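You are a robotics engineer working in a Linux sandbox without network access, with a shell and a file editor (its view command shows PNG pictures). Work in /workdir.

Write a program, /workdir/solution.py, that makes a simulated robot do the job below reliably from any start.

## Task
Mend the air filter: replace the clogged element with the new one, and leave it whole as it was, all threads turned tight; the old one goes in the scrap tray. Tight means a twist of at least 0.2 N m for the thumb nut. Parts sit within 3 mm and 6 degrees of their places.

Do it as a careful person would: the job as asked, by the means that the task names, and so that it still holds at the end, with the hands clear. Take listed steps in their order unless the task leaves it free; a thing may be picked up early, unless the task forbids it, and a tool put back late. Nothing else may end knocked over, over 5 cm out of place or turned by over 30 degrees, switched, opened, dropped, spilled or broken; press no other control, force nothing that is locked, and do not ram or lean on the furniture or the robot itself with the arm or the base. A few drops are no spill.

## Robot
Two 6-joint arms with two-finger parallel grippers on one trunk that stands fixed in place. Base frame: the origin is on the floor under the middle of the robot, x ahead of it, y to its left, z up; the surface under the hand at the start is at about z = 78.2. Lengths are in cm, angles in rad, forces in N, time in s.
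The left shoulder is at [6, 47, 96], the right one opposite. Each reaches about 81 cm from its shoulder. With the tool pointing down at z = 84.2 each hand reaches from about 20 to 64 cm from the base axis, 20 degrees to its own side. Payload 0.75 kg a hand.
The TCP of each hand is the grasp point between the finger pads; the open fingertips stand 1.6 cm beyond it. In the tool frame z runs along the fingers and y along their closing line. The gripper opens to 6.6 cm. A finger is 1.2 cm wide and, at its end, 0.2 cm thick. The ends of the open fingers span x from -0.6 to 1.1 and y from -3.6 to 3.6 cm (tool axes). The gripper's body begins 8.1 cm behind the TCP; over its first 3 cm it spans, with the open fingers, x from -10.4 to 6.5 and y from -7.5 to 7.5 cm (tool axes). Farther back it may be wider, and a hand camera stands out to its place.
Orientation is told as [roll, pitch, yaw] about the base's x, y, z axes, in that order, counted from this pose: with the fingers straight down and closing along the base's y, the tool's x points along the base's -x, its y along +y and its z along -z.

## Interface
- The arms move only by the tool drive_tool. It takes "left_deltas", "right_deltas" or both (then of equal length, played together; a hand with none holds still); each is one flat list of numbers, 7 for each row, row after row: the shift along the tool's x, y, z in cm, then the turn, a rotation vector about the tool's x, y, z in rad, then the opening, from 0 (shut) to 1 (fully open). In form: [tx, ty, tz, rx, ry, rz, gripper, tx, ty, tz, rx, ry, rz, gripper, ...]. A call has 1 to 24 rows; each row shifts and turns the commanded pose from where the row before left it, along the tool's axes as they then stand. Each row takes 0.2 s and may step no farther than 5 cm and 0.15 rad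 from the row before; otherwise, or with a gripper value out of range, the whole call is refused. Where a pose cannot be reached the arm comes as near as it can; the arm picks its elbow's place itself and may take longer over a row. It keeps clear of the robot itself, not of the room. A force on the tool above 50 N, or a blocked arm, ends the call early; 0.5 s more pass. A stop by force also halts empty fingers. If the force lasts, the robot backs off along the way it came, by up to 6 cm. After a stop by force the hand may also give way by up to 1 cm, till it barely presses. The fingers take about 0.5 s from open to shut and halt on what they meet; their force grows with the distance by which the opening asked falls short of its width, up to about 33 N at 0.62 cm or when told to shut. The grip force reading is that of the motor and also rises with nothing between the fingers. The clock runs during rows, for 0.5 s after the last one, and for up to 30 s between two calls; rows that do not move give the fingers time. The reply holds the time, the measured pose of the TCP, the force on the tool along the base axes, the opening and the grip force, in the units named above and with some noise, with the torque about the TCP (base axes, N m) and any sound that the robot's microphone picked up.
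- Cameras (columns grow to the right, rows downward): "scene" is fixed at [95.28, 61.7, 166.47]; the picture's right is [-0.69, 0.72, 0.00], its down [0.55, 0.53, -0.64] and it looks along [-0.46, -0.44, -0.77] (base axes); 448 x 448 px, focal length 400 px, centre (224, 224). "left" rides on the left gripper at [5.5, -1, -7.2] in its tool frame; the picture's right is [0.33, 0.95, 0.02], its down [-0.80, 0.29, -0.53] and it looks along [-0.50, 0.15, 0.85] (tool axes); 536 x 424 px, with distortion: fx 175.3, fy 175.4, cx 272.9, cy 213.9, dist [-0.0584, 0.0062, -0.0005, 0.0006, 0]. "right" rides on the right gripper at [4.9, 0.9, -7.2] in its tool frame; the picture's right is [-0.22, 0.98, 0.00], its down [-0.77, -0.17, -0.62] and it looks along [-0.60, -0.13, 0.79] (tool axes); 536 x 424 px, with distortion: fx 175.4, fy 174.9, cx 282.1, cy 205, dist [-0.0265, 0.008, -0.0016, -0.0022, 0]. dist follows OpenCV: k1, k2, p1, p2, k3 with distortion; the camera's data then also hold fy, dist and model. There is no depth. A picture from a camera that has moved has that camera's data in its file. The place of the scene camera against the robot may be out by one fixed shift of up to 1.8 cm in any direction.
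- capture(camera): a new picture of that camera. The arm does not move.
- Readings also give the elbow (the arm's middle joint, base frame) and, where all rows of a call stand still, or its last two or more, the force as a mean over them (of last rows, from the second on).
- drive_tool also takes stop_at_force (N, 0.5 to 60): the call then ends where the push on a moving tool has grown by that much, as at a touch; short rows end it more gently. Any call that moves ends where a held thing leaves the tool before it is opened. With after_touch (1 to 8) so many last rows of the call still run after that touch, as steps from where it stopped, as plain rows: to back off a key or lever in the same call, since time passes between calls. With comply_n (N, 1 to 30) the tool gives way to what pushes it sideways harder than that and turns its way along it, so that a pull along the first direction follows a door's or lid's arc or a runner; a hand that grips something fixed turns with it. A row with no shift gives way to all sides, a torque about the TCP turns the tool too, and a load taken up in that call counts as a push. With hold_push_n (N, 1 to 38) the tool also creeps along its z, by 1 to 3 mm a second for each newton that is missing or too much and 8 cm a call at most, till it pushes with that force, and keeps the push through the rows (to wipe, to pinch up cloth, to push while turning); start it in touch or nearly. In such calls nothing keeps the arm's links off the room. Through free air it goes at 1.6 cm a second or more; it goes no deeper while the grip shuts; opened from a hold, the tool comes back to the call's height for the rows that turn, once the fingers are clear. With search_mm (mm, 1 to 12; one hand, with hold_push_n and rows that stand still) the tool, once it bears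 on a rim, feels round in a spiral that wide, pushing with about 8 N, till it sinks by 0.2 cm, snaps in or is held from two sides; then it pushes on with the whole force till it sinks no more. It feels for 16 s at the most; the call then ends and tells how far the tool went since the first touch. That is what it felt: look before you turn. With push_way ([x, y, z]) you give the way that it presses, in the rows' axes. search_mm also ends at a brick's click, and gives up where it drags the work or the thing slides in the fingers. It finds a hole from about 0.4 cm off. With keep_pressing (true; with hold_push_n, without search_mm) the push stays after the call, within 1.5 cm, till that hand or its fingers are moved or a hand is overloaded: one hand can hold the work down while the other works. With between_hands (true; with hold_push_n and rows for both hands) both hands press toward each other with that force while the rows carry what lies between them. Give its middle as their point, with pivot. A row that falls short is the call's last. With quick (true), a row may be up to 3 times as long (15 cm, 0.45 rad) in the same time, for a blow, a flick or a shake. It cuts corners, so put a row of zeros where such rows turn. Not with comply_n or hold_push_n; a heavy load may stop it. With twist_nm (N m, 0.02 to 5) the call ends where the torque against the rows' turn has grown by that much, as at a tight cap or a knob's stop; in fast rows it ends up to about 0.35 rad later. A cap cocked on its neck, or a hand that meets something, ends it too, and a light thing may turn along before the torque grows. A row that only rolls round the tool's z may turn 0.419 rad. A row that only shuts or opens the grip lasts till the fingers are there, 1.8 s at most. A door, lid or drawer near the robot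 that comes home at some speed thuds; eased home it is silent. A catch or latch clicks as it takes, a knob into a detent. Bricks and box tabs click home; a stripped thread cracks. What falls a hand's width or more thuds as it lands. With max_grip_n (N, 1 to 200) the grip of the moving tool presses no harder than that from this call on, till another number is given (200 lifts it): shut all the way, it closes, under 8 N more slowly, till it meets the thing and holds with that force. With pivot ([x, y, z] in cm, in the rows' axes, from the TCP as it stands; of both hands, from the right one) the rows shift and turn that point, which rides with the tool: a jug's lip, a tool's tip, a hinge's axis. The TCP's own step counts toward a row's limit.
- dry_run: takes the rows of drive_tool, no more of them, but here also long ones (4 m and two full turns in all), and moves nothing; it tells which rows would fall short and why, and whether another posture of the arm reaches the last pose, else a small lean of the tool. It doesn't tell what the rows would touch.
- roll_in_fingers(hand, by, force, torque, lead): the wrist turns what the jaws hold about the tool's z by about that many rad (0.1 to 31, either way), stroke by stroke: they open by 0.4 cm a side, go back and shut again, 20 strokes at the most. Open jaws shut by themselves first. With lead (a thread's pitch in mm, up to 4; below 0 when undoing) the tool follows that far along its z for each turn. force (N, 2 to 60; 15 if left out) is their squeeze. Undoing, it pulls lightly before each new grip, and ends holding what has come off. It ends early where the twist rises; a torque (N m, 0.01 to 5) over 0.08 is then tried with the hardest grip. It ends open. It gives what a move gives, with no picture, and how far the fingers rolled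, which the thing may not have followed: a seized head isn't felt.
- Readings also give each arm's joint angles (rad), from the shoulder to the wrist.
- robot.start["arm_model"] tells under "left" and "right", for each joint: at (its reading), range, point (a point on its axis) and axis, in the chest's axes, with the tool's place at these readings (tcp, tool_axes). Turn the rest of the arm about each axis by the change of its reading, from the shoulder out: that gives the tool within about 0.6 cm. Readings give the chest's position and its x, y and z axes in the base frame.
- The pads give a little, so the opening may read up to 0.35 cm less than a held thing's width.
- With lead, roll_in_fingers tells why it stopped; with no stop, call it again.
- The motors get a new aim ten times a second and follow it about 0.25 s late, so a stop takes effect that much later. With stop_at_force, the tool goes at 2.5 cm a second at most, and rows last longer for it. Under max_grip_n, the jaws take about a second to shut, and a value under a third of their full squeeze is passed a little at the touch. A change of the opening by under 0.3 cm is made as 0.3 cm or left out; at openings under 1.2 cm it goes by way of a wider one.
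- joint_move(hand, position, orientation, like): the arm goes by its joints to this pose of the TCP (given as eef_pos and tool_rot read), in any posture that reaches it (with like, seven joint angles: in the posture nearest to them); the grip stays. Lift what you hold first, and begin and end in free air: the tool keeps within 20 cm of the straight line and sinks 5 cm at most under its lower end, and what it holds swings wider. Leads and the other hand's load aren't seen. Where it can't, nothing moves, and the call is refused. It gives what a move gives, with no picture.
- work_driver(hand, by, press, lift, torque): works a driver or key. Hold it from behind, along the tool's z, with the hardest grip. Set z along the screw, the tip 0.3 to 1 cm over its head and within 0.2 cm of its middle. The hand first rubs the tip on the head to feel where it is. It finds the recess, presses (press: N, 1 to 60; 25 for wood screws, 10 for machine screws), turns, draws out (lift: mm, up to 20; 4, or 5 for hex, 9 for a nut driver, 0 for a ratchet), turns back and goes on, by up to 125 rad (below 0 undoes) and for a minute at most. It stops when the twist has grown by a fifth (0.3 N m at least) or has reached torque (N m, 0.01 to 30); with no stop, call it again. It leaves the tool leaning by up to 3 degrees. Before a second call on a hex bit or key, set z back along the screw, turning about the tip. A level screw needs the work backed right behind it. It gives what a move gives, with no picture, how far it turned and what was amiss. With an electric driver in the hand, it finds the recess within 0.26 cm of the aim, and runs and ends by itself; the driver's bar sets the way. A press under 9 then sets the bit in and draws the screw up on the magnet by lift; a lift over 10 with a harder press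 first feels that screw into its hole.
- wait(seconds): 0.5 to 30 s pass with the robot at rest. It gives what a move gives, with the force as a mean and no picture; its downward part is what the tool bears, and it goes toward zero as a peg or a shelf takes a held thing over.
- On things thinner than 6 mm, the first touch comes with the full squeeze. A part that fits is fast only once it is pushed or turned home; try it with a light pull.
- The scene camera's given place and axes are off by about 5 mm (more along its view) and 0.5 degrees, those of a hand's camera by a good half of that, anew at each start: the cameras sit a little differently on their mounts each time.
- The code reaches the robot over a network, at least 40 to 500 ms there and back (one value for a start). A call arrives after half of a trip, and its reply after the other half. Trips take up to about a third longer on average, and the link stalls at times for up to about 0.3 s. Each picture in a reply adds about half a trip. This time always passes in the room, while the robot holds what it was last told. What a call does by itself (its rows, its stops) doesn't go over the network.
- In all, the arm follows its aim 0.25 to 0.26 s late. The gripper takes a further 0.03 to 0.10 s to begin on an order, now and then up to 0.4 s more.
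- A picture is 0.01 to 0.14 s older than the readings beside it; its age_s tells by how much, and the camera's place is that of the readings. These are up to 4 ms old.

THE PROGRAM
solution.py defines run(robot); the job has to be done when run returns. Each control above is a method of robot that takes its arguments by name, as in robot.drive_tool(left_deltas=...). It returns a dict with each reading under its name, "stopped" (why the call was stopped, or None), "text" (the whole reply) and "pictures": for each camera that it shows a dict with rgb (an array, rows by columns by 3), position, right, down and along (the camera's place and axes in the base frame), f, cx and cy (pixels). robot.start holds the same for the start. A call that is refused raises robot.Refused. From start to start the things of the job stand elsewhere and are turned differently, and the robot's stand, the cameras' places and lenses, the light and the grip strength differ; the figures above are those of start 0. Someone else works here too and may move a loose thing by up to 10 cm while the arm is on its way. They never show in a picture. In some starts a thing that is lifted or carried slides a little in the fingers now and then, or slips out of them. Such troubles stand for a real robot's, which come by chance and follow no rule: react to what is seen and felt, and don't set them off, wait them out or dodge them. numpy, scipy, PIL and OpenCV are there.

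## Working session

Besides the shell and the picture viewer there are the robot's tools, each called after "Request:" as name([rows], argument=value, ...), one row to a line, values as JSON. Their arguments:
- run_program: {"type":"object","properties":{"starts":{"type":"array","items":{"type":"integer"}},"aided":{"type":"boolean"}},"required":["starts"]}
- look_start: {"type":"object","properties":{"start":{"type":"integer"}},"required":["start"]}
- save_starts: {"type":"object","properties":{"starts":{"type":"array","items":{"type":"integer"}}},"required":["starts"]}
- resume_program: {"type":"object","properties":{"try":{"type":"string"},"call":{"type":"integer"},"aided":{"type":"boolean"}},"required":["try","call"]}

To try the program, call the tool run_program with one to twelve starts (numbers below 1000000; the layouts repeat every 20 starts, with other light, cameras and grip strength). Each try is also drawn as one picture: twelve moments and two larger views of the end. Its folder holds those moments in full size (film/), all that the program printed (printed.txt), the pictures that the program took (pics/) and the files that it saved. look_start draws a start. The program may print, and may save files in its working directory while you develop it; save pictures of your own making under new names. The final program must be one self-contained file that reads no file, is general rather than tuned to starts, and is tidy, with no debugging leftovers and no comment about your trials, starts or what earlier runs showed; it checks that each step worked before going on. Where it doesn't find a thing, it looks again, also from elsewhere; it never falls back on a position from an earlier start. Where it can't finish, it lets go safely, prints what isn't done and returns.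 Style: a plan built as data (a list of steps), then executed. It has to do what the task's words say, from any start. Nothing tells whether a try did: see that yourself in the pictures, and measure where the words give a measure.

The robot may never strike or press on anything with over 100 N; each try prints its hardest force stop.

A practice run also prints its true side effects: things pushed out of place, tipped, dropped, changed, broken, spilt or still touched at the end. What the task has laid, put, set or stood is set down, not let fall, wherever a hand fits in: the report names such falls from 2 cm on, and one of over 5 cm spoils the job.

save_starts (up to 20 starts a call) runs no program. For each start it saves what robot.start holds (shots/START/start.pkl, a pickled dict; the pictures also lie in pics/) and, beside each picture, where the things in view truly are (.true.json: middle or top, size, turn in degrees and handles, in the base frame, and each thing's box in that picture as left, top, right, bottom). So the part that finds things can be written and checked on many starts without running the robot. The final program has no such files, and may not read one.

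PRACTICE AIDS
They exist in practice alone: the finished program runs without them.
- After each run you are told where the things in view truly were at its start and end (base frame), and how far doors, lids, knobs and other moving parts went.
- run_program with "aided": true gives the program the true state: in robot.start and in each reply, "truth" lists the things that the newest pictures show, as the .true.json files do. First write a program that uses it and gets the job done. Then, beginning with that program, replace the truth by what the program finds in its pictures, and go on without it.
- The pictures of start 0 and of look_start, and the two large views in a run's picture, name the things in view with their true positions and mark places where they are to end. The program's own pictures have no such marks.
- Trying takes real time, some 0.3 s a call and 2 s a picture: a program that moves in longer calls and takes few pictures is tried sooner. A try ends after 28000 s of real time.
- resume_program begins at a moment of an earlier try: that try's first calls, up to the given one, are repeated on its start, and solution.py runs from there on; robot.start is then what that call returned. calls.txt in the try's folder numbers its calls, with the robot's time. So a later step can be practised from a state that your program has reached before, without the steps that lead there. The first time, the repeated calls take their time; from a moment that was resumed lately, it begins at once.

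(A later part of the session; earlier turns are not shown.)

```bash
cd /workdir && cat src/j_job*
```

```text
# ---------------------------------------------------------------- the job

ATTEMPTS = 20
STROKES = 16
STROKE = 2.65                               # the wrist rolls this far to either side
LEAST_THREAD = 0.46                         # the nut rises at least this far till it is free
NEARLY_HOME = 0.33
FOLLOW = 4                                  # N; the push on a nut that runs freely
SLIDING_GRIP = 24                           # N
TIGHT = 0.2                                 # N m
MOST_SHIFT = 3.9                            # by which the filter may be left out of its place
MOST_TURN = 0.42                            # by which the filter may turn along on the bench


def hold_down(level):
    """The push on the nut, in N, that keeps the filter from turning along."""
    return min(18 + 7 * level, 46)


class Job(Handler):
    """The steps of the plan.  Each one is repeated until the pictures show that it worked."""

    def insist(self, part, attempt, done):
        """Try until done, looking for the part anew after each try and each mishap."""
        troubled, mishaps = False, 0
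        for _ in range(ATTEMPTS):
            try:
                self.recover() if troubled else attempt()
                self.find(part, in_doubt=troubled and mishaps % 3 == 0)
                troubled = False
                if done():
                    return
            except (Failure, self.robot.Refused) as trouble:
                print(f'  {trouble}')
                troubled, mishaps = True, mishaps + 1
        raise DeadEnd(f'too many tries with the {part.name}')

    def back_off(self):
        """Stop pressing, and go straight up as far as the arm allows."""
        arm = self.arm
        if arm:
            arm.relax()
            if not self.held and arm.opening > 0.5:
                arm.set_grip(min(FULL_OPENING, arm.opening + 2.5))
            lowest = self.held.rims(arm.pose @ self.grip)[:, 2].min() if self.held else arm.pose[2, 3] - TIP
            rises = np.arange(1, self.scene.bench.height + TRAVEL_HEIGHT - lowest)
            rise = max([0] + [z for z in rises if np.isfinite(arm.strain(shifted(arm.aim, z * UP)))])
            arm.move_by(rise * UP, speed=4)
            self.check(None)

    def recover(self):
        self.back_off()
        self.find(self.scene.base)
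        if self.held:
            self.deliver('bench')

    # steps
    def survey(self):
        """Calibrate the arms and find everything."""
        for last in (False, True):
            try:
                views = self.tour()
                for arm in self.arms:
                    mounts = np.array([inverse(view.tool) @ view.told for view in views if view.arm is arm])
                    axes = Rotation.from_matrix(mounts[:, :3, :3]).mean().as_matrix()
                    arm.told_mount = pose(mounts[:, :3, 3].mean(0), axes)
                bench = Bench()
                bench.survey(views, self.arms)
                self.scene = Scene(bench, views)
                break
            except Failure as trouble:
                if last:
                    raise DeadEnd(trouble)
        self.planner = Planner(self.scene)
        spare = self.scene.parts['new element']
        spare.pose = next(iter(self.scene.candidates(spare, views)), None)
        self.find(spare)

    def move(self, name, goal):
        """Carry a part to 'bench', 'scrap tray' or 'filter'."""
        part, only_centred = self.scene.parts[name], [False]

        def attempt():
            only_centred.append(goal == 'filter' and self.scene.on_lip(part) and not only_centred[-1])
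            if not only_centred[-1]:
                self.deliver(goal) if self.pick(part, goal) else self.fetch(part)
            if self.scene.on_lip(part):
                self.centre(part)

        def done():
            return self.arrived(part, goal) and (any(only_centred) or not self.scene.on_lip(part))

        self.insist(part, attempt, done)

    def arrived(self, part, goal):
        scene = self.scene
        if goal == 'bench':
            return not scene.on_stud(part) and scene.base.distance(part.middle) > part.radius + 2 and part.tilt < 0.15
        if goal == 'scrap tray':
            self.find_tray()
            local = apply(inverse(scene.tray.pose), part.middle)
            return (abs(local) < np.r_[scene.tray.boxes[0, [1, 3]] - 1, part.height / 2 + 1]).all()
        off = part.middle - scene.on_axis(part.rest + part.height / 2)
        return norm(off[:2]) < 0.26 and off[2] < 0.22 and part.tilt < (0.2 if part is scene.nut else 0.09)

    def deliveries(self, arm, part, grip, goal, spots):
        """Cost, tool pose and whether it is over the stud, for the goal or else a place on the way."""
        scene, planner = self.scene, self.planner
        if goal != 'bench':
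            threaded = goal == 'filter'
            spot = scene.on_axis(part.rest) if threaded else apply(scene.tray.pose, 0.4 * UP)
            cost, tool = planner.placement(arm, part, grip, spot, threaded, (0,) if threaded else (0, 0.25, np.pi / 2))
            if np.isfinite(cost):
                return cost, tool, threaded
        tilts = sorted((0, 0.2, 0.4, np.pi / 2, np.pi) + ((0.6, 0.8, 1.15, 2.2, 2.7) if part.squat else ()))
        best = (np.inf, None, False)
        for extra, spot in spots:
            cost, tool = planner.placement(arm, part, grip, spot, False, tilts)
            best = min(best, (cost + extra + 8 * (goal != 'bench'), tool, False), key=first)
        return best

    def nearest_arm(self, thing):
        return min(self.arms, key=lambda arm: norm(arm.shoulder - thing.pose[:3, 3]))

    def spots_for(self, arm, part, goal):
        end = self.scene.tray if goal == 'scrap tray' else self.scene.base
        return list(self.planner.free_spots(part, {arm, self.nearest_arm(end)}))

    def pick(self, part, goal):
        """Take a part in the grip that suits its goal best; tells whether there is one."""
        best = (np.inf, None, None)
        for arm in sorted(self.arms, key=lambda each: norm(each.shoulder - part.middle)):
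            spots = self.spots_for(arm, part, goal)
            for cost, tool, grip in sorted(self.planner.grasps(arm, part), key=first):
                cost += 0.3 * (arm is not self.arm)
                if cost < best[0]:
                    best = min(best, (cost + self.deliveries(arm, part, grip, goal, spots)[0], arm, tool), key=first)
        _, arm, tool = best
        if arm:
            note('pick ' + arm.name, tool @ pose(axes=FINGERS_DOWN), best[0], 'slope %.2f' % tool[2, 1])  #DEV
            self.use(arm)
            self.take(part, tool)
        return arm is not None

    def fetch(self, part):
        """Bring a part that lies awkwardly to a handier spot."""
        cost, tool, opening, arm = min(((*self.planner.any_grasp(arm, part), arm) for arm in self.arms), key=first)
        if self.scene.on_stud(part) or not np.isfinite(cost):
            raise Failure(f'no hand gets at the {part.name}')
        note('fetch ' + arm.name, tool @ pose(axes=FINGERS_DOWN), cost)  #DEV
        self.use(arm)
        self.take_anyhow(part, tool, opening)
        self.deliver('bench')

    def deliver(self, goal):
        if goal == 'scrap tray':
            tray = copy.copy(self.scene.tray)
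            tray.find(self.scene.bench, self.look(tray.pose[:3, 3], 20), self.scene.open)
            note('tray', tray.pose, tray.score)  #DEV
            if norm((tray.pose - self.scene.tray.pose)[:3, 3]) > 2.2:
                self.scene.tray.pose = tray.pose
        part = self.held
        cost, tool, threaded = self.deliveries(self.arm, part, self.grip, goal, self.spots_for(self.arm, part, goal))
        if not np.isfinite(cost):
            raise DeadEnd(f'there is no room for the {part.name}')
        note('put', tool @ pose(axes=FINGERS_DOWN), cost)  #DEV
        self.thread_on(tool) if threaded else self.set_down(tool)

    def centre(self, bowl):
        """Nudge the bowl to and fro low down, from all sides, so that it leaves the base's lip and sinks in."""
        arm = self.nearest_arm(bowl)
        tool = self.tool_on_axis(arm, bowl.seat + 2.3, -2.4)
        if not np.isfinite(self.planner.cost(arm, tool, 7, ignore=[bowl])):
            raise Failure('no hand gets round the bowl')
        self.use(arm)
        self.approach(bowl, tool, 7)
        for spin in np.linspace(-2.4, 2.4, 5):
            self.check(arm.roll_to(spin))
            arm.steer(PINCH, self.scene.on_axis(0), 0.08)
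            sway = (FULL_OPENING / 2 - bowl.radius + 0.25) * arm.pose[:3, 1]
            self.check(arm.follow([arm.swayed(PINCH, sway), arm.swayed(PINCH, -sway), arm.aim], speed=1.5))
            self.shut_on(bowl, 9)
            self.check(arm.set_grip(FULL_OPENING))
            note('bowl', arm.photo().pose * 0 + tool @ pose(axes=FINGERS_DOWN), spin, 'pinched')  #DEV
        self.check(arm.move_by(7 * UP, speed=6))

    def find_tray(self):
        scene = self.scene
        if not (scene.tray.find(scene.bench, self.look(scene.tray.pose[:3, 3], 19, (-2.1, 0, 2.1)), scene.open)
                or scene.tray.find(scene.bench, self.tour(), scene.open)):
            raise DeadEnd('the scrap tray is nowhere to be seen')
        note('tray', self.scene.tray.pose, self.scene.tray.score)  #DEV

    # the thumb nut
    def tool_on_axis(self, arm, height, spin=0.0, lean=0.0, shift=np.zeros(3)):
        """The pose that pinches the filter at this height."""
        pinch = self.scene.on_axis(height) + shift
        axes = hand_axes(arm.heading_to(pinch), lean, spin)
        return pose(pinch - axes @ PINCH, axes)

    def nut_tool(self, arm, spin=0.0, shift=np.zeros(3)):
        """The pose that turns the nut, high enough for the fingertips not to rub on the bowl."""
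        nut = self.scene.nut
        return self.tool_on_axis(arm, nut.seat + self.scene.proud(nut) + nut.hold[1] + 0.2, spin, shift=shift)

    def within_reach(self):
        """Take up the arm that can turn the nut, sliding the filter a little nearer to it if need be."""
        scene = self.scene
        others = [thing for thing in scene.things() if thing not in scene.whole_filter()]
        sole = apply(scene.plate.pose, box_of_shifts((6.4, 4.8, 0), 1.6))
        options = []
        for arm, shift in itertools.product(self.arms, box_of_shifts((12, 12, 0), 0.75)):
            cost = 0.2 * norm(shift) + 0.25 * shift.any() + 3 * max(0, norm(shift) - MOST_SHIFT)
            if np.isfinite(arm.strain(self.nut_tool(arm, shift=shift + 2.5 * UP))):
                room = min(np.min([thing.distance(sole + shift) for thing in others]), 1.5)
                cost += arm.strain(self.nut_tool(arm, shift=shift)) + 4 * (1.5 - room) * shift.any()
                options.append((cost, arm, shift))
        if not options:
            raise DeadEnd('the filter is out of reach')
        _, arm, shift = min(options, key=first)
        if shift.any():
            self.slide_filter(arm, shift)
            self.find(scene.nut)
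        self.use(arm)

    def slide_filter(self, arm, shift):
        """Push the filter over the bench, holding it by the bowl; where it tips instead, ease it down again."""
        scene, planner, bowl = self.scene, self.planner, self.scene.parts['bowl']

        def cost(tool):
            return 0.3 * tool[2, 3] + max(planner.cost(arm, tool, 6, ignore=[bowl]),
                                          planner.cost(arm, shifted(tool, shift), 7, ignore=scene.whole_filter()))

        tool = min((self.tool_on_axis(arm, height, lean=lean)
                    for height in (6, 7, 8) for lean in np.arange(0.3, 1.2, 0.1)), key=cost)
        if not np.isfinite(cost(tool)):
            raise Failure('no hand gets at the filter')
        note('shift', pose(shift) @ pose(axes=tool[:3, :3] @ FINGERS_DOWN), cost(tool) - 0.3 * tool[2, 3])  #DEV
        self.use(arm)
        self.approach(bowl, tool, 6)
        self.shut_on(bowl, SLIDING_GRIP)
        start, aim = arm.pose, arm.aim
        for way in np.linspace(np.zeros(3), shift, int(norm(shift) / 0.8) + 2)[1:]:
            self.check(arm.follow([shifted(aim, way)], speed=2.5, press=3))
            note('filter', arm.photo().pose * 0 + arm.pose, arm.pose[2, 3] - start[2, 3], 'leg')  #DEV
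            if arm.pose[2, 3] > start[2, 3] + 0.28:
                print('  the filter tips rather than slides')
                self.check(arm.follow([aim], speed=2.5, press=3))
                break
        self.check(arm.relax())
        scene.shift_filter((arm.pose - start)[:3, 3] * [1, 1, 0])
        self.check(arm.set_grip(FULL_OPENING) or arm.move_by(7 * UP, speed=6))

    def check_nut_grip(self):
        if self.arm.opening < self.scene.nut.hold[0]:
            raise Failure('the fingers slid off the thumb nut')

    def stroke(self, way, press, twist):
        """Grip the nut, press the filter down by it, twist, and look how high it then stands."""
        arm, nut = self.arm, self.scene.nut
        self.close_in(self.nut_tool(arm, -way * STROKE), 0.07)
        self.shut_on(nut, 200)
        self.check(arm.move_by(np.zeros(3), press=press))
        twist()
        self.check_nut_grip()
        self.check(arm.move_by(np.zeros(3)) or arm.set_grip(self.planner.opening_for(nut)))
        views = [arm.photo()]
        if abs(arm.joints[5] + way * STROKE) < 1:
            self.check(arm.roll_to(0))
            views.append(arm.photo())
        self.check(arm.roll_to(-way * STROKE))
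        views.append(arm.photo())
        if not self.scene.refit(nut, views):
            raise Failure('the thumb nut is not where it was')
        return views

    def unscrew(self):
        """Turn the nut till it has risen through its thread and rises no more."""
        scene = self.scene
        self.find(scene.nut)
        heights, runs = [scene.proud(scene.nut)], [False]      # after each full stroke; whether each was full

        def free():
            return len(heights) > 3 and heights[-1] > LEAST_THREAD and heights[-1] - heights[-3] < 0.07

        def undo():
            """Break the nut loose under the push, then spin it for as long as it doesn't drag on the filter."""
            arm = self.arm
            if arm.press > FOLLOW:
                self.check(arm.roll_to(STROKE - 0.8) or arm.move_by(np.zeros(3), press=FOLLOW))
            for spin in np.linspace(arm.joints_for(arm.aim)[5] - 0.25, -STROKE, 8):
                self.check(arm.roll_to(spin))
                if abs(arm.twist) > TIGHT + 0.03 * runs.count(False):
                    note('drag', arm.pose, arm.twist)  #DEV
                    break
            runs.append(spin == -STROKE)

        def attempt():
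            self.within_reach()
            self.approach(scene.nut, self.nut_tool(self.arm, STROKE), 2.5)
            for _ in range(STROKES):
                rising = runs[-1] and heights[-1] > heights[0] + 0.04 * (len(heights) - 2)
                self.stroke(-1, FOLLOW if rising or heights[-1] > NEARLY_HOME else hold_down(len(runs)), undo)
                if runs[-1]:
                    heights.append(scene.proud(scene.nut))
                note('proud', scene.nut.pose, heights[-1])  #DEV
                if free():
                    break
            self.check(self.arm.move_by(2 * UP))

        self.insist(scene.nut, attempt, free)
        scene.nut.rest = scene.nut.seat + max(heights[-3:])

    def tighten(self):
        """Run the nut down its thread and twist it home, with a margin while the filter holds still."""
        scene, idle, twists, turns = self.scene, [0.1], [0.0], [0.0, 0.0]

        def seats_by(spin, rate=0.55):
            return self.arm.roll_to(spin, rate, twist_nm=0.75 * TIGHT) or self.arm.twist > np.median(idle) + 0.09

        def run_down():
            self.check(self.arm.roll_to(STROKE))
            idle.append(abs(self.arm.twist))

        def push():
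            """Hard where the filter has just turned along; else light by turns, since the pads then slip less."""
            if turns[-1] - turns[-2] > 0.06:
                return hold_down(4)
            return hold_down(2) if len(twists) % 2 else FOLLOW + 8

        def twist_home():
            """Seat the nut; if it resists a fresh grip at once, turn on in short steps.

            The twist that counts is the one beyond the wrist's friction that came three times.
            """
            arm, felt = self.arm, [0.0] * 6
            if seats_by(0.6 - STROKE, 0.2):
                self.check(arm.move_by(np.zeros(3), press=push()))
                for spin in arm.joints_for(arm.aim)[5] + np.arange(0.04, max(0.21, MOST_TURN - turns[-1]), 0.04):
                    self.check(arm.roll_to(spin))
                    felt = sorted(felt + [arm.twist - np.median(idle)])
                    note('thumb nut', pose([arm.reading[arm.name + '_ft_force'][2], apply(arm.pose, TIP * UP)[2] - scene.on_axis(scene.nut.seat)[2], np.median(idle)]), arm.twist - np.median(idle), 'twist')  #DEV
                    if felt[-3] > 2 * TIGHT or felt[-6] > 1.2 * TIGHT:
                        break
                self.check_nut_grip()
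                twists.append(felt[-3])
            elif not seats_by(0):
                seats_by(STROKE)

        def tight():
            return max(twists) > 1.2 * TIGHT and scene.proud(scene.nut) < NEARLY_HOME

        def attempt():
            self.within_reach()
            self.approach(scene.nut, self.nut_tool(self.arm, -STROKE), 2)
            for _ in range(STROKES):
                if scene.proud(scene.nut) > NEARLY_HOME:
                    self.stroke(1, FOLLOW + 3, run_down)
                else:
                    turns.append(scene.filter_turn(self.stroke(1, hold_down(0), twist_home)))
                    note('filter', scene.base.pose, np.degrees(turns[-1]), 'turned')  #DEV
                note('proud', scene.nut.pose, scene.proud(scene.nut))  #DEV
                if tight() and (max(twists) > 1.8 * TIGHT or len(twists) > 3 or turns[-1] > MOST_TURN / 2):
                    break
            self.check(self.arm.move_by(2.5 * UP))

        self.insist(scene.nut, attempt, tight)
        print(f'  twisted with {max(twists):.2f} N m')

    def put_back(self):
        """Return the filter to its place if it has been drawn far from there."""
        scene = self.scene

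        def in_place():
            return norm(scene.home - scene.on_axis(0)) < MOST_SHIFT

        def attempt():
            self.slide_filter(self.nearest_arm(scene.base), scene.home - scene.on_axis(0))

        if not in_place():
            self.insist(scene.nut, attempt, in_place)

    def withdraw(self):
        self.use(None)

    def let_go(self):
        """Put down what is held, on the spot if there is no better place, and take the hand away."""
        def on_the_spot():
            part = self.held
            drop = part.rims(part.pose)[:, 2].min() - self.scene.support(part, part.middle)
            self.arm.move_by(-drop * UP, speed=2.5, stop_at_force=12)
            self.release(3)

        for step in (self.back_off, lambda: self.held and self.deliver('bench'), lambda: self.held and on_the_spot(),
                     self.back_off, self.withdraw):
            try:
                step()
            except (Failure, DeadEnd, self.robot.Refused) as trouble:
                print(f'  {trouble}')


PLAN = [
    ('find the filter, the new element and the tray', Job.survey),
    ('unscrew the thumb nut', Job.unscrew),
    ('lay the thumb nut aside', Job.move, 'thumb nut', 'bench'),
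    ('lay the bowl aside', Job.move, 'bowl', 'bench'),
    ('lay the retainer aside', Job.move, 'retainer', 'bench'),
    ('put the clogged element in the scrap tray', Job.move, 'clogged element', 'scrap tray'),
    ('fit the new element', Job.move, 'new element', 'filter'),
    ('fit the retainer', Job.move, 'retainer', 'filter'),
    ('fit the bowl', Job.move, 'bowl', 'filter'),
    ('put the thumb nut on', Job.move, 'thumb nut', 'filter'),
    ('tighten the thumb nut', Job.tighten),
    ('leave the filter in its place', Job.put_back),
    ('take the hands clear', Job.withdraw),
]


def run(robot):
    job = Job(robot)
    for index, (what, step, *details) in enumerate(PLAN):
        print(what)
        try:
            step(job, *details)
        except (Failure, DeadEnd, robot.Refused) as trouble:
            job.let_go()
            print(f'Stopped: {trouble}. Not done: ' + '; '.join(entry[0] for entry in PLAN[index:]))
            return
    print('The filter is mended.')
```

View /workdir/runs/051_start237/film.png

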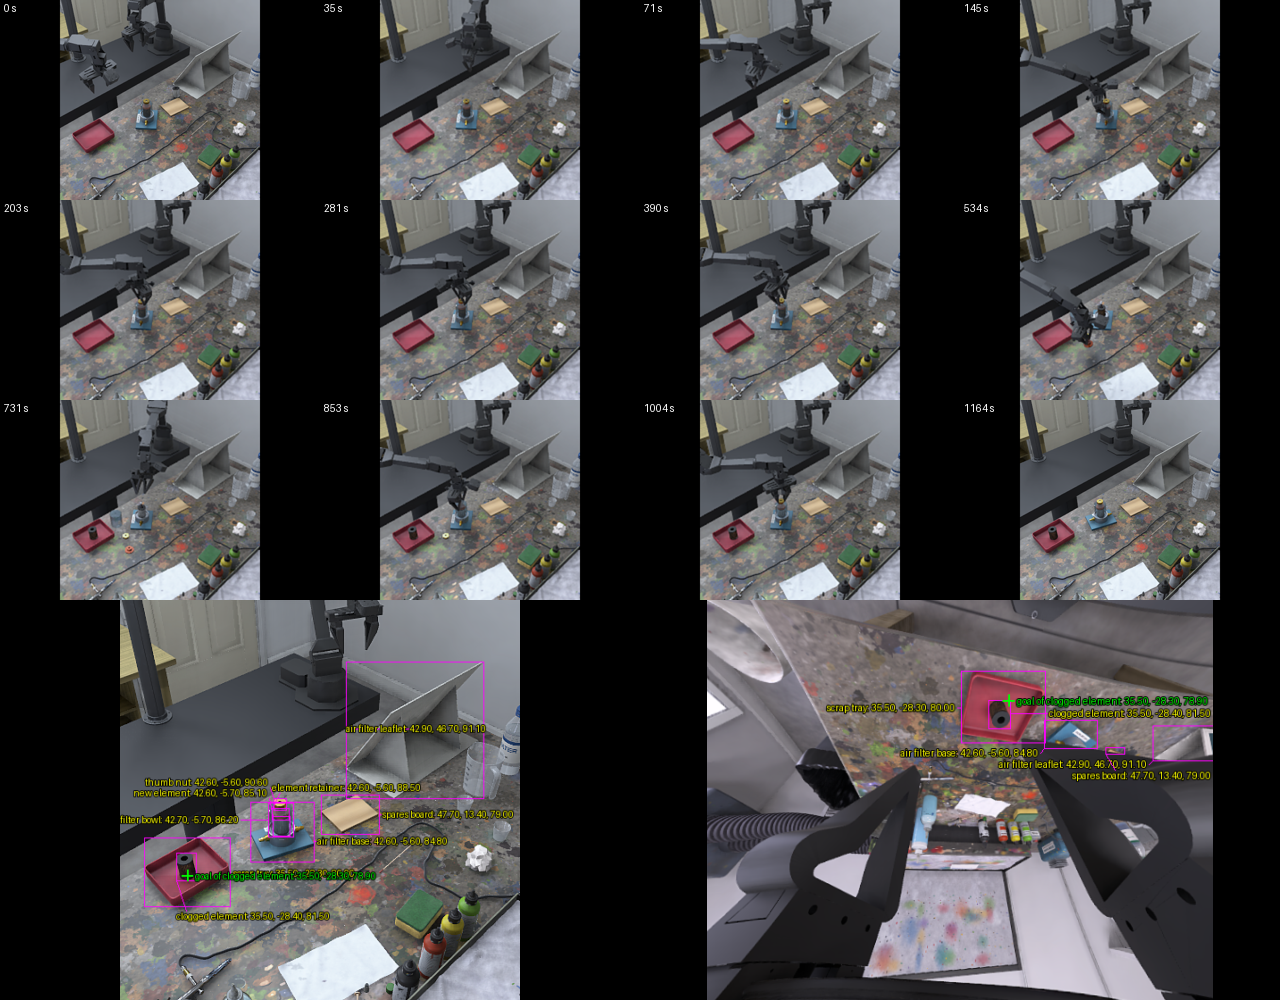

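```bash
cd /workdir && cat dev/r213.py; echo ------; cat dev/rp.py; echo -----; cat dev/pp.py; echo ----; wc -l runs/051_start237/calls.txt; head -20 runs/051_start237/calls.txt; ls runs/051_start237/pics | wc -l; ls shots | tr '\n' ' '
```

```text
from rp import *
j,C,vs=job('044_start213');sc=j.scene
V=views(j,C,90,93);sc.search_filter(V);sc.refit(sc.nut,V);print(sc.on_axis(0),sc.proud(sc.nut))
for a,b in((112,114),(126,128),(146,148),(154,157),(202,204),(214,216)):
    V=views(j,C,a,b)
    for v in V: v.opening=5.2;v.arm.place_view(v)
    sc.refit_filter(V,2.5)
    print(a,sc.refit(sc.nut,V),sc.on_axis(0),'proud %.2f'%sc.proud(sc.nut),'turn %.0f'%np.degrees(sc.filter_turn(V)),'tip over bowl',[round(S.apply(v.pose@S.inverse(v.arm.mount),1.6*S.UP)[2]-sc.on_axis(sc.nut.seat)[2],2) for v in V])
------
# offline replay of an unlogged (final build) run from its pics/: joints come from IK
import sys,json,pickle,numpy as np
sys.path[:0]=['/workdir','/workdir/dev']
from PIL import Image
import solution as S
from pp import caps
np.set_printoptions(precision=2,suppress=True,linewidth=200)
class R: pass
def view(j,f):
    p=json.load(open(f[:-3]+'json'));p['rgb']=np.array(Image.open(f).convert('RGB'))
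    a=j.arms['right' in f];v=S.View(p);v.tool=v.told@S.inverse(a.told_mount)
    v.arm,v.joints,v.opening=a,a.solve(v.tool),6.6;a.place_view(v);return v
def job(d):
    r=R();r.start=pickle.load(open('shots/%s/start.pkl'%d.split('start')[1],'rb'))
    j=S.Job(r);C=caps(d)[0];n=0
    while 'left' in C[n][2]: n+=1
    vs=[view(j,c[2]) for c in C[:2*n]]
    b=S.Bench();b.survey(vs,j.arms);j.scene=S.Scene(b,vs);j.planner=S.Planner(j.scene)
    return j,C,vs
def views(j,C,a,b): return [view(j,c[2]) for c in C if a<=c[0]<=b]
-----
import sys,glob,os
from PIL import Image,ImageDraw
def caps(d):
    fs=sorted((f for f in glob.glob('runs/%s/pics/*.png'%d) if not os.path.basename(f).startswith('000')),key=lambda f:int(os.path.basename(f).split('_')[0]))
    cs=[l.split() for l in open('runs/%s/calls.txt'%d) if 'capture' in l]
    return [(int(c[0]),float(c[1]),f) for c,f in zip(cs,fs)],len(fs),len(cs)
if __name__=='__main__':
    C,a,b=caps(sys.argv[1]);print(a,b)
    want=[int(x) for x in sys.argv[3:]]
    if not want: print(' '.join('%d@%d'%c[:2] for c in C if c[0]>int(sys.argv[2])));sys.exit()
    sel=[min(C,key=lambda c:abs(c[0]-w)) for w in want]
    W,H=400,316;im=Image.new('RGB',(W*3,H*((len(sel)+2)//3)))
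    for i,c in enumerate(sel):
        t=Image.open(c[2]).convert('RGB').resize((W,H));ImageDraw.Draw(t).text((4,4),'%d %.0fs'%c[:2],fill='yellow');im.paste(t,(W*(i%3),H*(i//3)))
    im.save(sys.argv[2])
----
671 runs/051_start237/calls.txt
1 2.1 s joint_move
2 4.1 s joint_move
3 5.8 s joint_move
4 7.0 s drive_tool
5 7.5 s capture
6 9.8 s joint_move
7 10.9 s drive_tool
8 11.4 s capture
9 13.4 s joint_move
10 14.6 s drive_tool
11 15.0 s capture
12 17.1 s joint_move
13 18.3 s drive_tool
14 18.8 s capture
15 21.3 s joint_move
16 22.6 s drive_tool
17 23.1 s capture
18 26.2 s joint_move
19 27.5 s drive_tool
20 27.9 s capture
266
0 1 10 11 12 13 14 15 16 17 18 19 2 206 213 223 3 4 5 6 7 8 9 
```

Request:
save_starts(starts=[237])

```text
shots/237: start.pkl, pics/000_scene.true.json, pics/000_right.true.json, pics/000_left.true.json
```

```bash
cd /workdir && awk '$2>930' runs/051_start237/calls.txt | awk '{printf "%s@%s:%s ", $1,$2,substr($4,1,1)}'; echo; grep -n "def filter_turn" -A32 solution.py
```

```text
558@930.7:d 559@931.2:c 560@935.9:j 561@937.7:d 562@938.1:c 563@940.2:d 564@941.6:d 565@943.0:d 566@944.4:d 567@946.1:d 568@947.5:d 569@948.9:d 570@950.3:d 571@954.3:d 572@955.6:d 573@957.0:d 574@957.4:c 575@961.6:d 576@962.2:c 577@963.9:d 578@965.3:d 579@967.2:d 580@968.5:d 581@972.5:d 582@973.9:d 583@975.3:d 584@975.8:c 585@980.0:d 586@980.5:c 587@982.3:d 588@983.6:d 589@987.6:d 590@989.0:d 591@990.4:d 592@990.9:c 593@995.0:d 594@995.5:c 595@997.8:d 596@999.1:d 597@1004.3:d 598@1009.3:d 599@1012.8:d 600@1016.5:d 601@1017.8:d 602@1019.2:d 603@1019.7:c 604@1023.9:d 605@1024.4:c 606@1026.7:d 607@1028.1:d 608@1033.2:d 609@1038.3:d 610@1041.9:d 611@1045.5:d 612@1046.9:d 613@1048.3:d 614@1048.8:c 615@1053.0:d 616@1053.4:c 617@1055.7:d 618@1057.3:d 619@1058.7:d 620@1060.1:d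 621@1062.0:d 622@1063.4:d 623@1068.0:d 624@1072.9:d 625@1076.5:d 626@1080.1:d 627@1081.5:d 628@1082.9:d 629@1083.4:c 630@1087.6:d 631@1088.2:c 632@1090.3:d 633@1091.7:d 634@1093.1:d 635@1094.5:d 636@1096.4:d 637@1097.7:d 638@1102.7:d 639@1107.7:d 640@1111.4:d 641@1116.5:d 642@1117.9:d 643@1119.3:d 644@1119.8:c 645@1123.9:d 646@1124.4:c 647@1126.7:d 648@1128.1:d 649@1129.5:d 650@1130.9:d 651@1132.5:d 652@1134.0:d 653@1135.4:d 654@1136.7:d 655@1138.2:d 656@1139.6:d 657@1141.2:d 658@1142.6:d 659@1143.1:c 660@1145.9:d 661@1146.4:c 662@1149.2:d 663@1149.7:c 664@1152.3:d 665@1154.6:j 666@1156.0:d 667@1156.5:c 668@1159.6:j 669@1160.8:d 670@1161.3:c 671@1164.1:j 
1088:    def filter_turn(self, views):
1089-        """How far the views show the filter to have been turned clockwise on the bench."""
1090-        plate = copy.copy(self.plate)
1091-        plate.find(self.bench, views, norm((self.spots - self.on_axis(0))[..., :2]) < 0.4)
1092-        along, across, _ = plate.pose[:3, 0] @ self.plate.pose[:3, :3]
1093-        return -np.arctan2(across * np.sign(along), abs(along))
1094-
1095-    def rating(self, part, at, views):
1096-        """The outline's score, less for the wrong colour and for a pose that reaches into something solid."""
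1097-        body = np.vstack([part.rims(at), apply(at, part.height / 2 * UP)])
1098-        sunk = self.bench.height - body[:, 2].min()
1099-        if part.squat:
1100-            sunk = max(sunk, *(-1.3 * other.distance(body).min() for other in part.screens if other.pose is not None))
1101-        colour = share_in_colour(part, at, views) - 0.65 if part.hues else 0
1102-        return outline_score(part, at, views) + 0.2 * colour - 0.6 * max(0, sunk - 0.4)
1103-
1104-    def under_glass(self, views):
1105-        """Whether the orange retainer looks as dull as it does through the bowl."""
1106-        retainer, bench = self.parts['retainer'], self.bench
1107-        ring = self.on_axis(retainer.seat + retainer.drums[0, 2]) + 0.78 * retainer.radius * circle(24)
1108-        warmth = bench.votes(views, lambda tones: tones[..., 0] + tones[..., 1], ring[0, 2] - bench.height)
1109-        return np.median(sample(warmth, bench.cells_of(ring))) < 0.34
1110-
1111-    def refit(self, part, views, any_way_up=False):
1112-        """Update a part's pose if the views show it about where it is thought to be."""
1113-        if self.on_stud(part) and not self.refit_filter(views):
1114-            return False
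1115-        if part is self.base or part.glassy and self.on_stud(part) and len(views) == 1:
1116-            return True
1117-        guess = part.pose
1118-        if len(views) == 1:
1119-            options = [(guess, (1, 1, 0), STANDING, 1.0)]
1120-        else:
```

```bash
cd /workdir && cat src/c_arm.py
```

```text
# ---------------------------------------------------------------- arms

FULL_OPENING = 6.6
TIP = 1.6                                   # fingertips beyond the TCP
PINCH = np.array([0.0, 0.0, 1.0])           # where the pads bear, in tool axes
UPPER_ARM = np.array([6.0, 0.0, 30.0])      # shoulder to elbow with the shoulder at zero
FOREARM, HAND = 30.0, 19.97
FLANGE = np.array([[0, 0, 1.0], [0, 1, 0], [-1, 0, 0]])
STICTION = np.array([0.003, 0.012, 0.007, 0.001, 0.001, 0.005])   # lag of each joint
STIFFNESS = 27500.0                         # of shoulder, elbow and wrist, N cm per rad
MAX_SPIN = 2.98
LEAST_ELBOW = 0.36                          # a little short of the straight arm


class Arm:
    """One arm, with its calibration and the pose that it was last told to take."""

    def __init__(self, robot, name):
        self.robot, self.name = robot, name
        self.side = 1 if name == 'left' else -1
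        self.signs = np.array([-self.side, 1, 1, -self.side, 1, -self.side])
        self.shoulder = np.add(robot.start['arm_model'][name]['point'][1],
                               np.round(robot.start['chest position'], 1))
        self.offsets, self.shift, self.flex = np.zeros(6), np.zeros(3), np.zeros(2)
        self.reading = robot.start
        self.told_mount = inverse(self.read_pose) @ View(robot.start['pictures'][name]).told
        self.mount = self.told_mount.copy()
        self.ways = np.zeros(6)             # -1 to 1: how each joint last moved
        self.press = 0.0
        self.command = self.command_for(self.joints)
        self.grip = 1.0
        self.aim = self.pose

    # kinematics as the motors see them
    def chain(self, q):
        """Elbow, wrist and tool pose for these joint angles."""
        waist = rot_z(q[0])
        fore = waist @ rot_y(q[1] + q[2] - np.pi / 2)
        axes = fore @ rot_x(q[3]) @ rot_y(q[4]) @ rot_x(q[5]) @ FLANGE
        elbow = self.shoulder + waist @ rot_y(q[1]) @ UPPER_ARM
        wrist = elbow + FOREARM * fore[:, 0]
        return elbow, wrist, pose(wrist + HAND * axes[:, 2], axes)

    def forward(self, q):
        return self.chain(q)[2]

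    def solve(self, tool):
        wrist = tool[:3, 3] - HAND * tool[:3, 2] - self.shoulder
        span, upper = norm(wrist), norm(UPPER_ARM)
        heading, rise = np.arctan2(wrist[1], wrist[0]), np.arcsin(wrist[2] / span)
        above = np.arccos(np.clip((upper ** 2 + span ** 2 - FOREARM ** 2) / (2 * upper * span), -1, 1))
        below = np.arccos(np.clip((FOREARM ** 2 + span ** 2 - upper ** 2) / (2 * FOREARM * span), -1, 1))
        shoulder = np.arctan2(UPPER_ARM[2], UPPER_ARM[0]) - rise - above
        m = (rot_z(heading) @ rot_y(below - rise)).T @ tool[:3, :3] @ FLANGE.T
        return np.array([heading, shoulder, np.pi / 2 - shoulder - rise + below,
                         np.arctan2(m[1, 0], -m[2, 0]), np.arccos(np.clip(m[0, 0], -1, 1)),
                         np.arctan2(m[0, 1], m[0, 2])])

    @staticmethod
    def levers(q):
        """How hard gravity pulls on shoulder and elbow, about 1 at full stretch."""
        fore = np.sin(q[1] + q[2]) + 0.3 * np.sin(q[1] + q[2] + q[4])
        return np.array([0.5 * (np.sin(q[1] + 0.2) + fore), fore])

    def sag(self, q):
        return np.r_[0, self.levers(q) * [0.026, 0.009], 0, 0.001, 0]

    # calibrated kinematics
    def joint_errors(self, q):
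        return self.offsets + np.r_[0, self.flex * self.levers(q), 0, 0, 0]

    def corrected(self, read, q):
        """Where the tool truly is when the motors read this pose and these angles."""
        true = shifted(self.forward(q + self.joint_errors(q)), self.shift)
        return true @ inverse(self.forward(q)) @ read

    def joints_for(self, tool):
        q = self.solve(shifted(tool, -self.shift))
        return q - self.joint_errors(q)

    def strain(self, tool):
        """0 for an easy pose, growing toward the joints' limits, infinite beyond them."""
        q = self.joints_for(tool)
        if not (LEAST_ELBOW < q[2] < 2.6 and -0.8 < q[1] < 1.19 and abs(q[3]) < 1.9
                and 0.3 < q[4] < 2.15 and abs(q[5]) < MAX_SPIN):
            return np.inf
        return 2 * max(0, 0.85 - q[2]) + 2 * max(0, 0.6 - q[4])

    # readings
    @property
    def read_pose(self):
        axes = Rotation.from_euler('xyz', self.reading[self.name + '_tool_rot']).as_matrix()
        return pose(self.reading[self.name + '_eef_pos'], axes @ FINGERS_DOWN)

    @property
    def joints(self):
        return self.signs * np.delete(self.reading[self.name + '_joint angles'], 2)

    @property
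    def pose(self):
        return self.corrected(self.read_pose, self.joints)

    @property
    def opening(self):
        return self.reading[self.name + '_gripper_width']

    @property
    def twist(self):
        """Torque that works against a positive roll of the tool."""
        return -float(np.dot(self.reading[self.name + '_moment'], self.read_pose[:3, 2]))

    def heading_to(self, point):
        return float(np.arctan2(point[1] - self.shoulder[1], point[0] - self.shoulder[0]))

    def photo(self):
        view = View(self.robot.capture(camera=self.name)['pictures'][self.name])
        view.arm, view.joints, view.opening = self, self.joints, self.opening
        view.tool = self.read_pose
        self.place_view(view)
        return view

    def place_view(self, view):
        tool = self.corrected(view.told @ inverse(self.told_mount), view.joints)
        view.pose, view.clear = tool @ self.mount, np.ones_like(view.clear)
        for piece, side in itertools.product(FINGER, (1, -1)):
            view.mask(apply(tool, (piece + [0, view.opening / 2, 0]) * [1, side, 1]))

    # motion
    def command_for(self, q):
        """What to tell the soft arm so that it comes to these angles and presses as wanted."""
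        elbow, wrist, tool = self.chain(q)
        levers = (tool[:3, 3] - [self.shoulder, elbow, wrist]) @ rot_z(q[0])[:, 0]
        give = np.insert(levers, [0, 2, 3], 0) * self.press / STIFFNESS
        return self.forward(q - self.sag(q) + self.ways * STICTION + give)

    def swing_to(self, tool):
        """Move through free air by the joints; this also fixes the commanded pose."""
        q = self.joints_for(tool)
        self.ways, self.press = np.clip(4 * (q - self.joints) / STICTION, -1, 1), 0.0
        command = self.command_for(q)
        angles = Rotation.from_matrix(command[:3, :3] @ FINGERS_DOWN).as_euler('xyz')
        try:
            self.reading = self.robot.joint_move(
                hand=self.name, position=command[:3, 3].tolist(), orientation=angles.tolist(),
                like=np.insert(self.signs * q, 2, 0).tolist())
        except self.robot.Refused:
            between = np.linspace(self.joints_for(self.aim), q, 13)[1:]
            return self.follow([self.corrected(self.forward(each), each) for each in between])
        self.command, self.aim = command, tool
        return self.stop()

    def stop(self):
        """Why the last call ended early, or None; the arm then holds the pose it got to."""
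        reason = self.reading['stopped']
        if reason:
            self.command, self.aim = self.read_pose, self.pose
        elif 'out of reach' in self.reading['text']:
            self.command, self.aim, reason = self.command_for(self.joints), self.pose, 'out of reach'
        return reason

    def follow(self, waypoints, speed=12.0, rate=0.6, press=0.0, rest=1, **options):
        """Drive through true poses; returns why the robot stopped early, or None."""
        self.press = press
        if press:
            self.ways[1:3] = 1
        before, commands = self.joints_for(self.aim), []
        for goal in waypoints:
            way = gap(self.aim, goal)
            count = int(max(1, np.ceil(5 * max(norm(way[:3]) / speed, norm(way[3:]) / rate))))
            for k in range(count):
                q = self.joints_for(blend(self.aim, goal, (k + 1) / count))
                self.ways = np.clip(self.ways + 4 * (q - before) / STICTION, -1, 1)
                commands.append(self.command_for(q))
                before = q
            self.aim = goal
        rows = []
        for command in commands:
            start, way = self.command, gap(self.command, command)
            count = int(max(norm(way[:3]) / 4.8, norm(way[3:]) / 0.146)) + 1
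            for k in range(count):
                step = inverse(self.command) @ blend(start, command, (k + 1) / count)
                rows.append(self.row(step[:3, 3], turn_vector(step[:3, :3])))
        return self.send(rows + [self.row()] * rest, **options)

    def row(self, shift=(0, 0, 0), swing=(0, 0, 0)):
        """One row for drive_tool, rounded as the robot takes it."""
        shift, swing = np.round(shift, 2), np.round(swing, 3)
        self.command = self.command @ pose(shift, turn(swing))
        return np.r_[shift, swing, round(self.grip, 3)]

    def send(self, rows, **options):
        for batch in np.array_split(rows, (len(rows) + 23) // 24):
            self.reading = self.robot.drive_tool(**{self.name + '_deltas': batch.ravel().tolist()}, **options)
            if self.stop():
                break
        return self.stop()

    def move_by(self, shift, **options):
        return self.follow([shifted(self.aim, shift)], **options)

    def roll_to(self, spin, rate=2.0, **options):
        """Turn the last joint alone."""
        angle = spin - self.joints_for(self.aim)[5]
        count = int(5 * abs(angle) / rate) + 1
        self.aim = self.aim @ pose(axes=rot_z(angle))
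        rows = [self.row(swing=(0, 0, angle / count)) for _ in range(count)]
        return self.send(rows + [self.row()], **options)

    def set_grip(self, opening, **options):
        self.grip = float(np.clip(opening / FULL_OPENING, 0, 1))
        return self.send([self.row()], **options)

    def reach(self, tool, **options):
        """Move on by as much as the hand is read to be short of this pose."""
        return self.follow([nudged(self.aim, gap(self.pose, tool))], **options)

    def descend(self, height, **options):
        """Come to a height from above, in ever shorter steps, since the joints stick and slip."""
        gain, step = 1.0, 0.0
        for _ in range(12):
            above = self.pose[2, 3] - height
            if -0.25 < above < 0.17:
                return None
            if self.pose[2, 3] - self.aim[2, 3] > 1.8:
                break
            if above * step > 0:
                gain = max(0.4, 0.7 * gain)
            step = gain * (0.2 - above if above < 0 else -max(above - 0.6, 0.7 * above))
            stopped = self.move_by(step * UP, **options)
            if stopped:
                return stopped
        return 'it does not get to the height'

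    def relax(self):
        """Stop pressing on anything, without moving."""
        self.aim, self.ways = self.pose, np.zeros(6)
        return self.follow([self.aim])

    def swayed(self, point, by):
        """The aim with a point of the tool moved sideways by the wrist, which sticks least."""
        lever = self.pose[:3, :3] @ (point + HAND * UP)
        swing = np.cross(UP, by) / lever[2]
        return nudged(self.aim, np.r_[np.cross(swing, HAND * self.aim[:3, 2]), swing])

    def steer(self, point, target, within):
        """Bring a point of the tool over the target."""
        for _ in range(4):
            miss = (target - apply(self.pose, point)) * [1, 1, 0]
            if norm(miss) < within:
                return
            self.follow([shifted(self.aim, miss) if norm(miss) > 0.45 else self.swayed(point, miss)])
```

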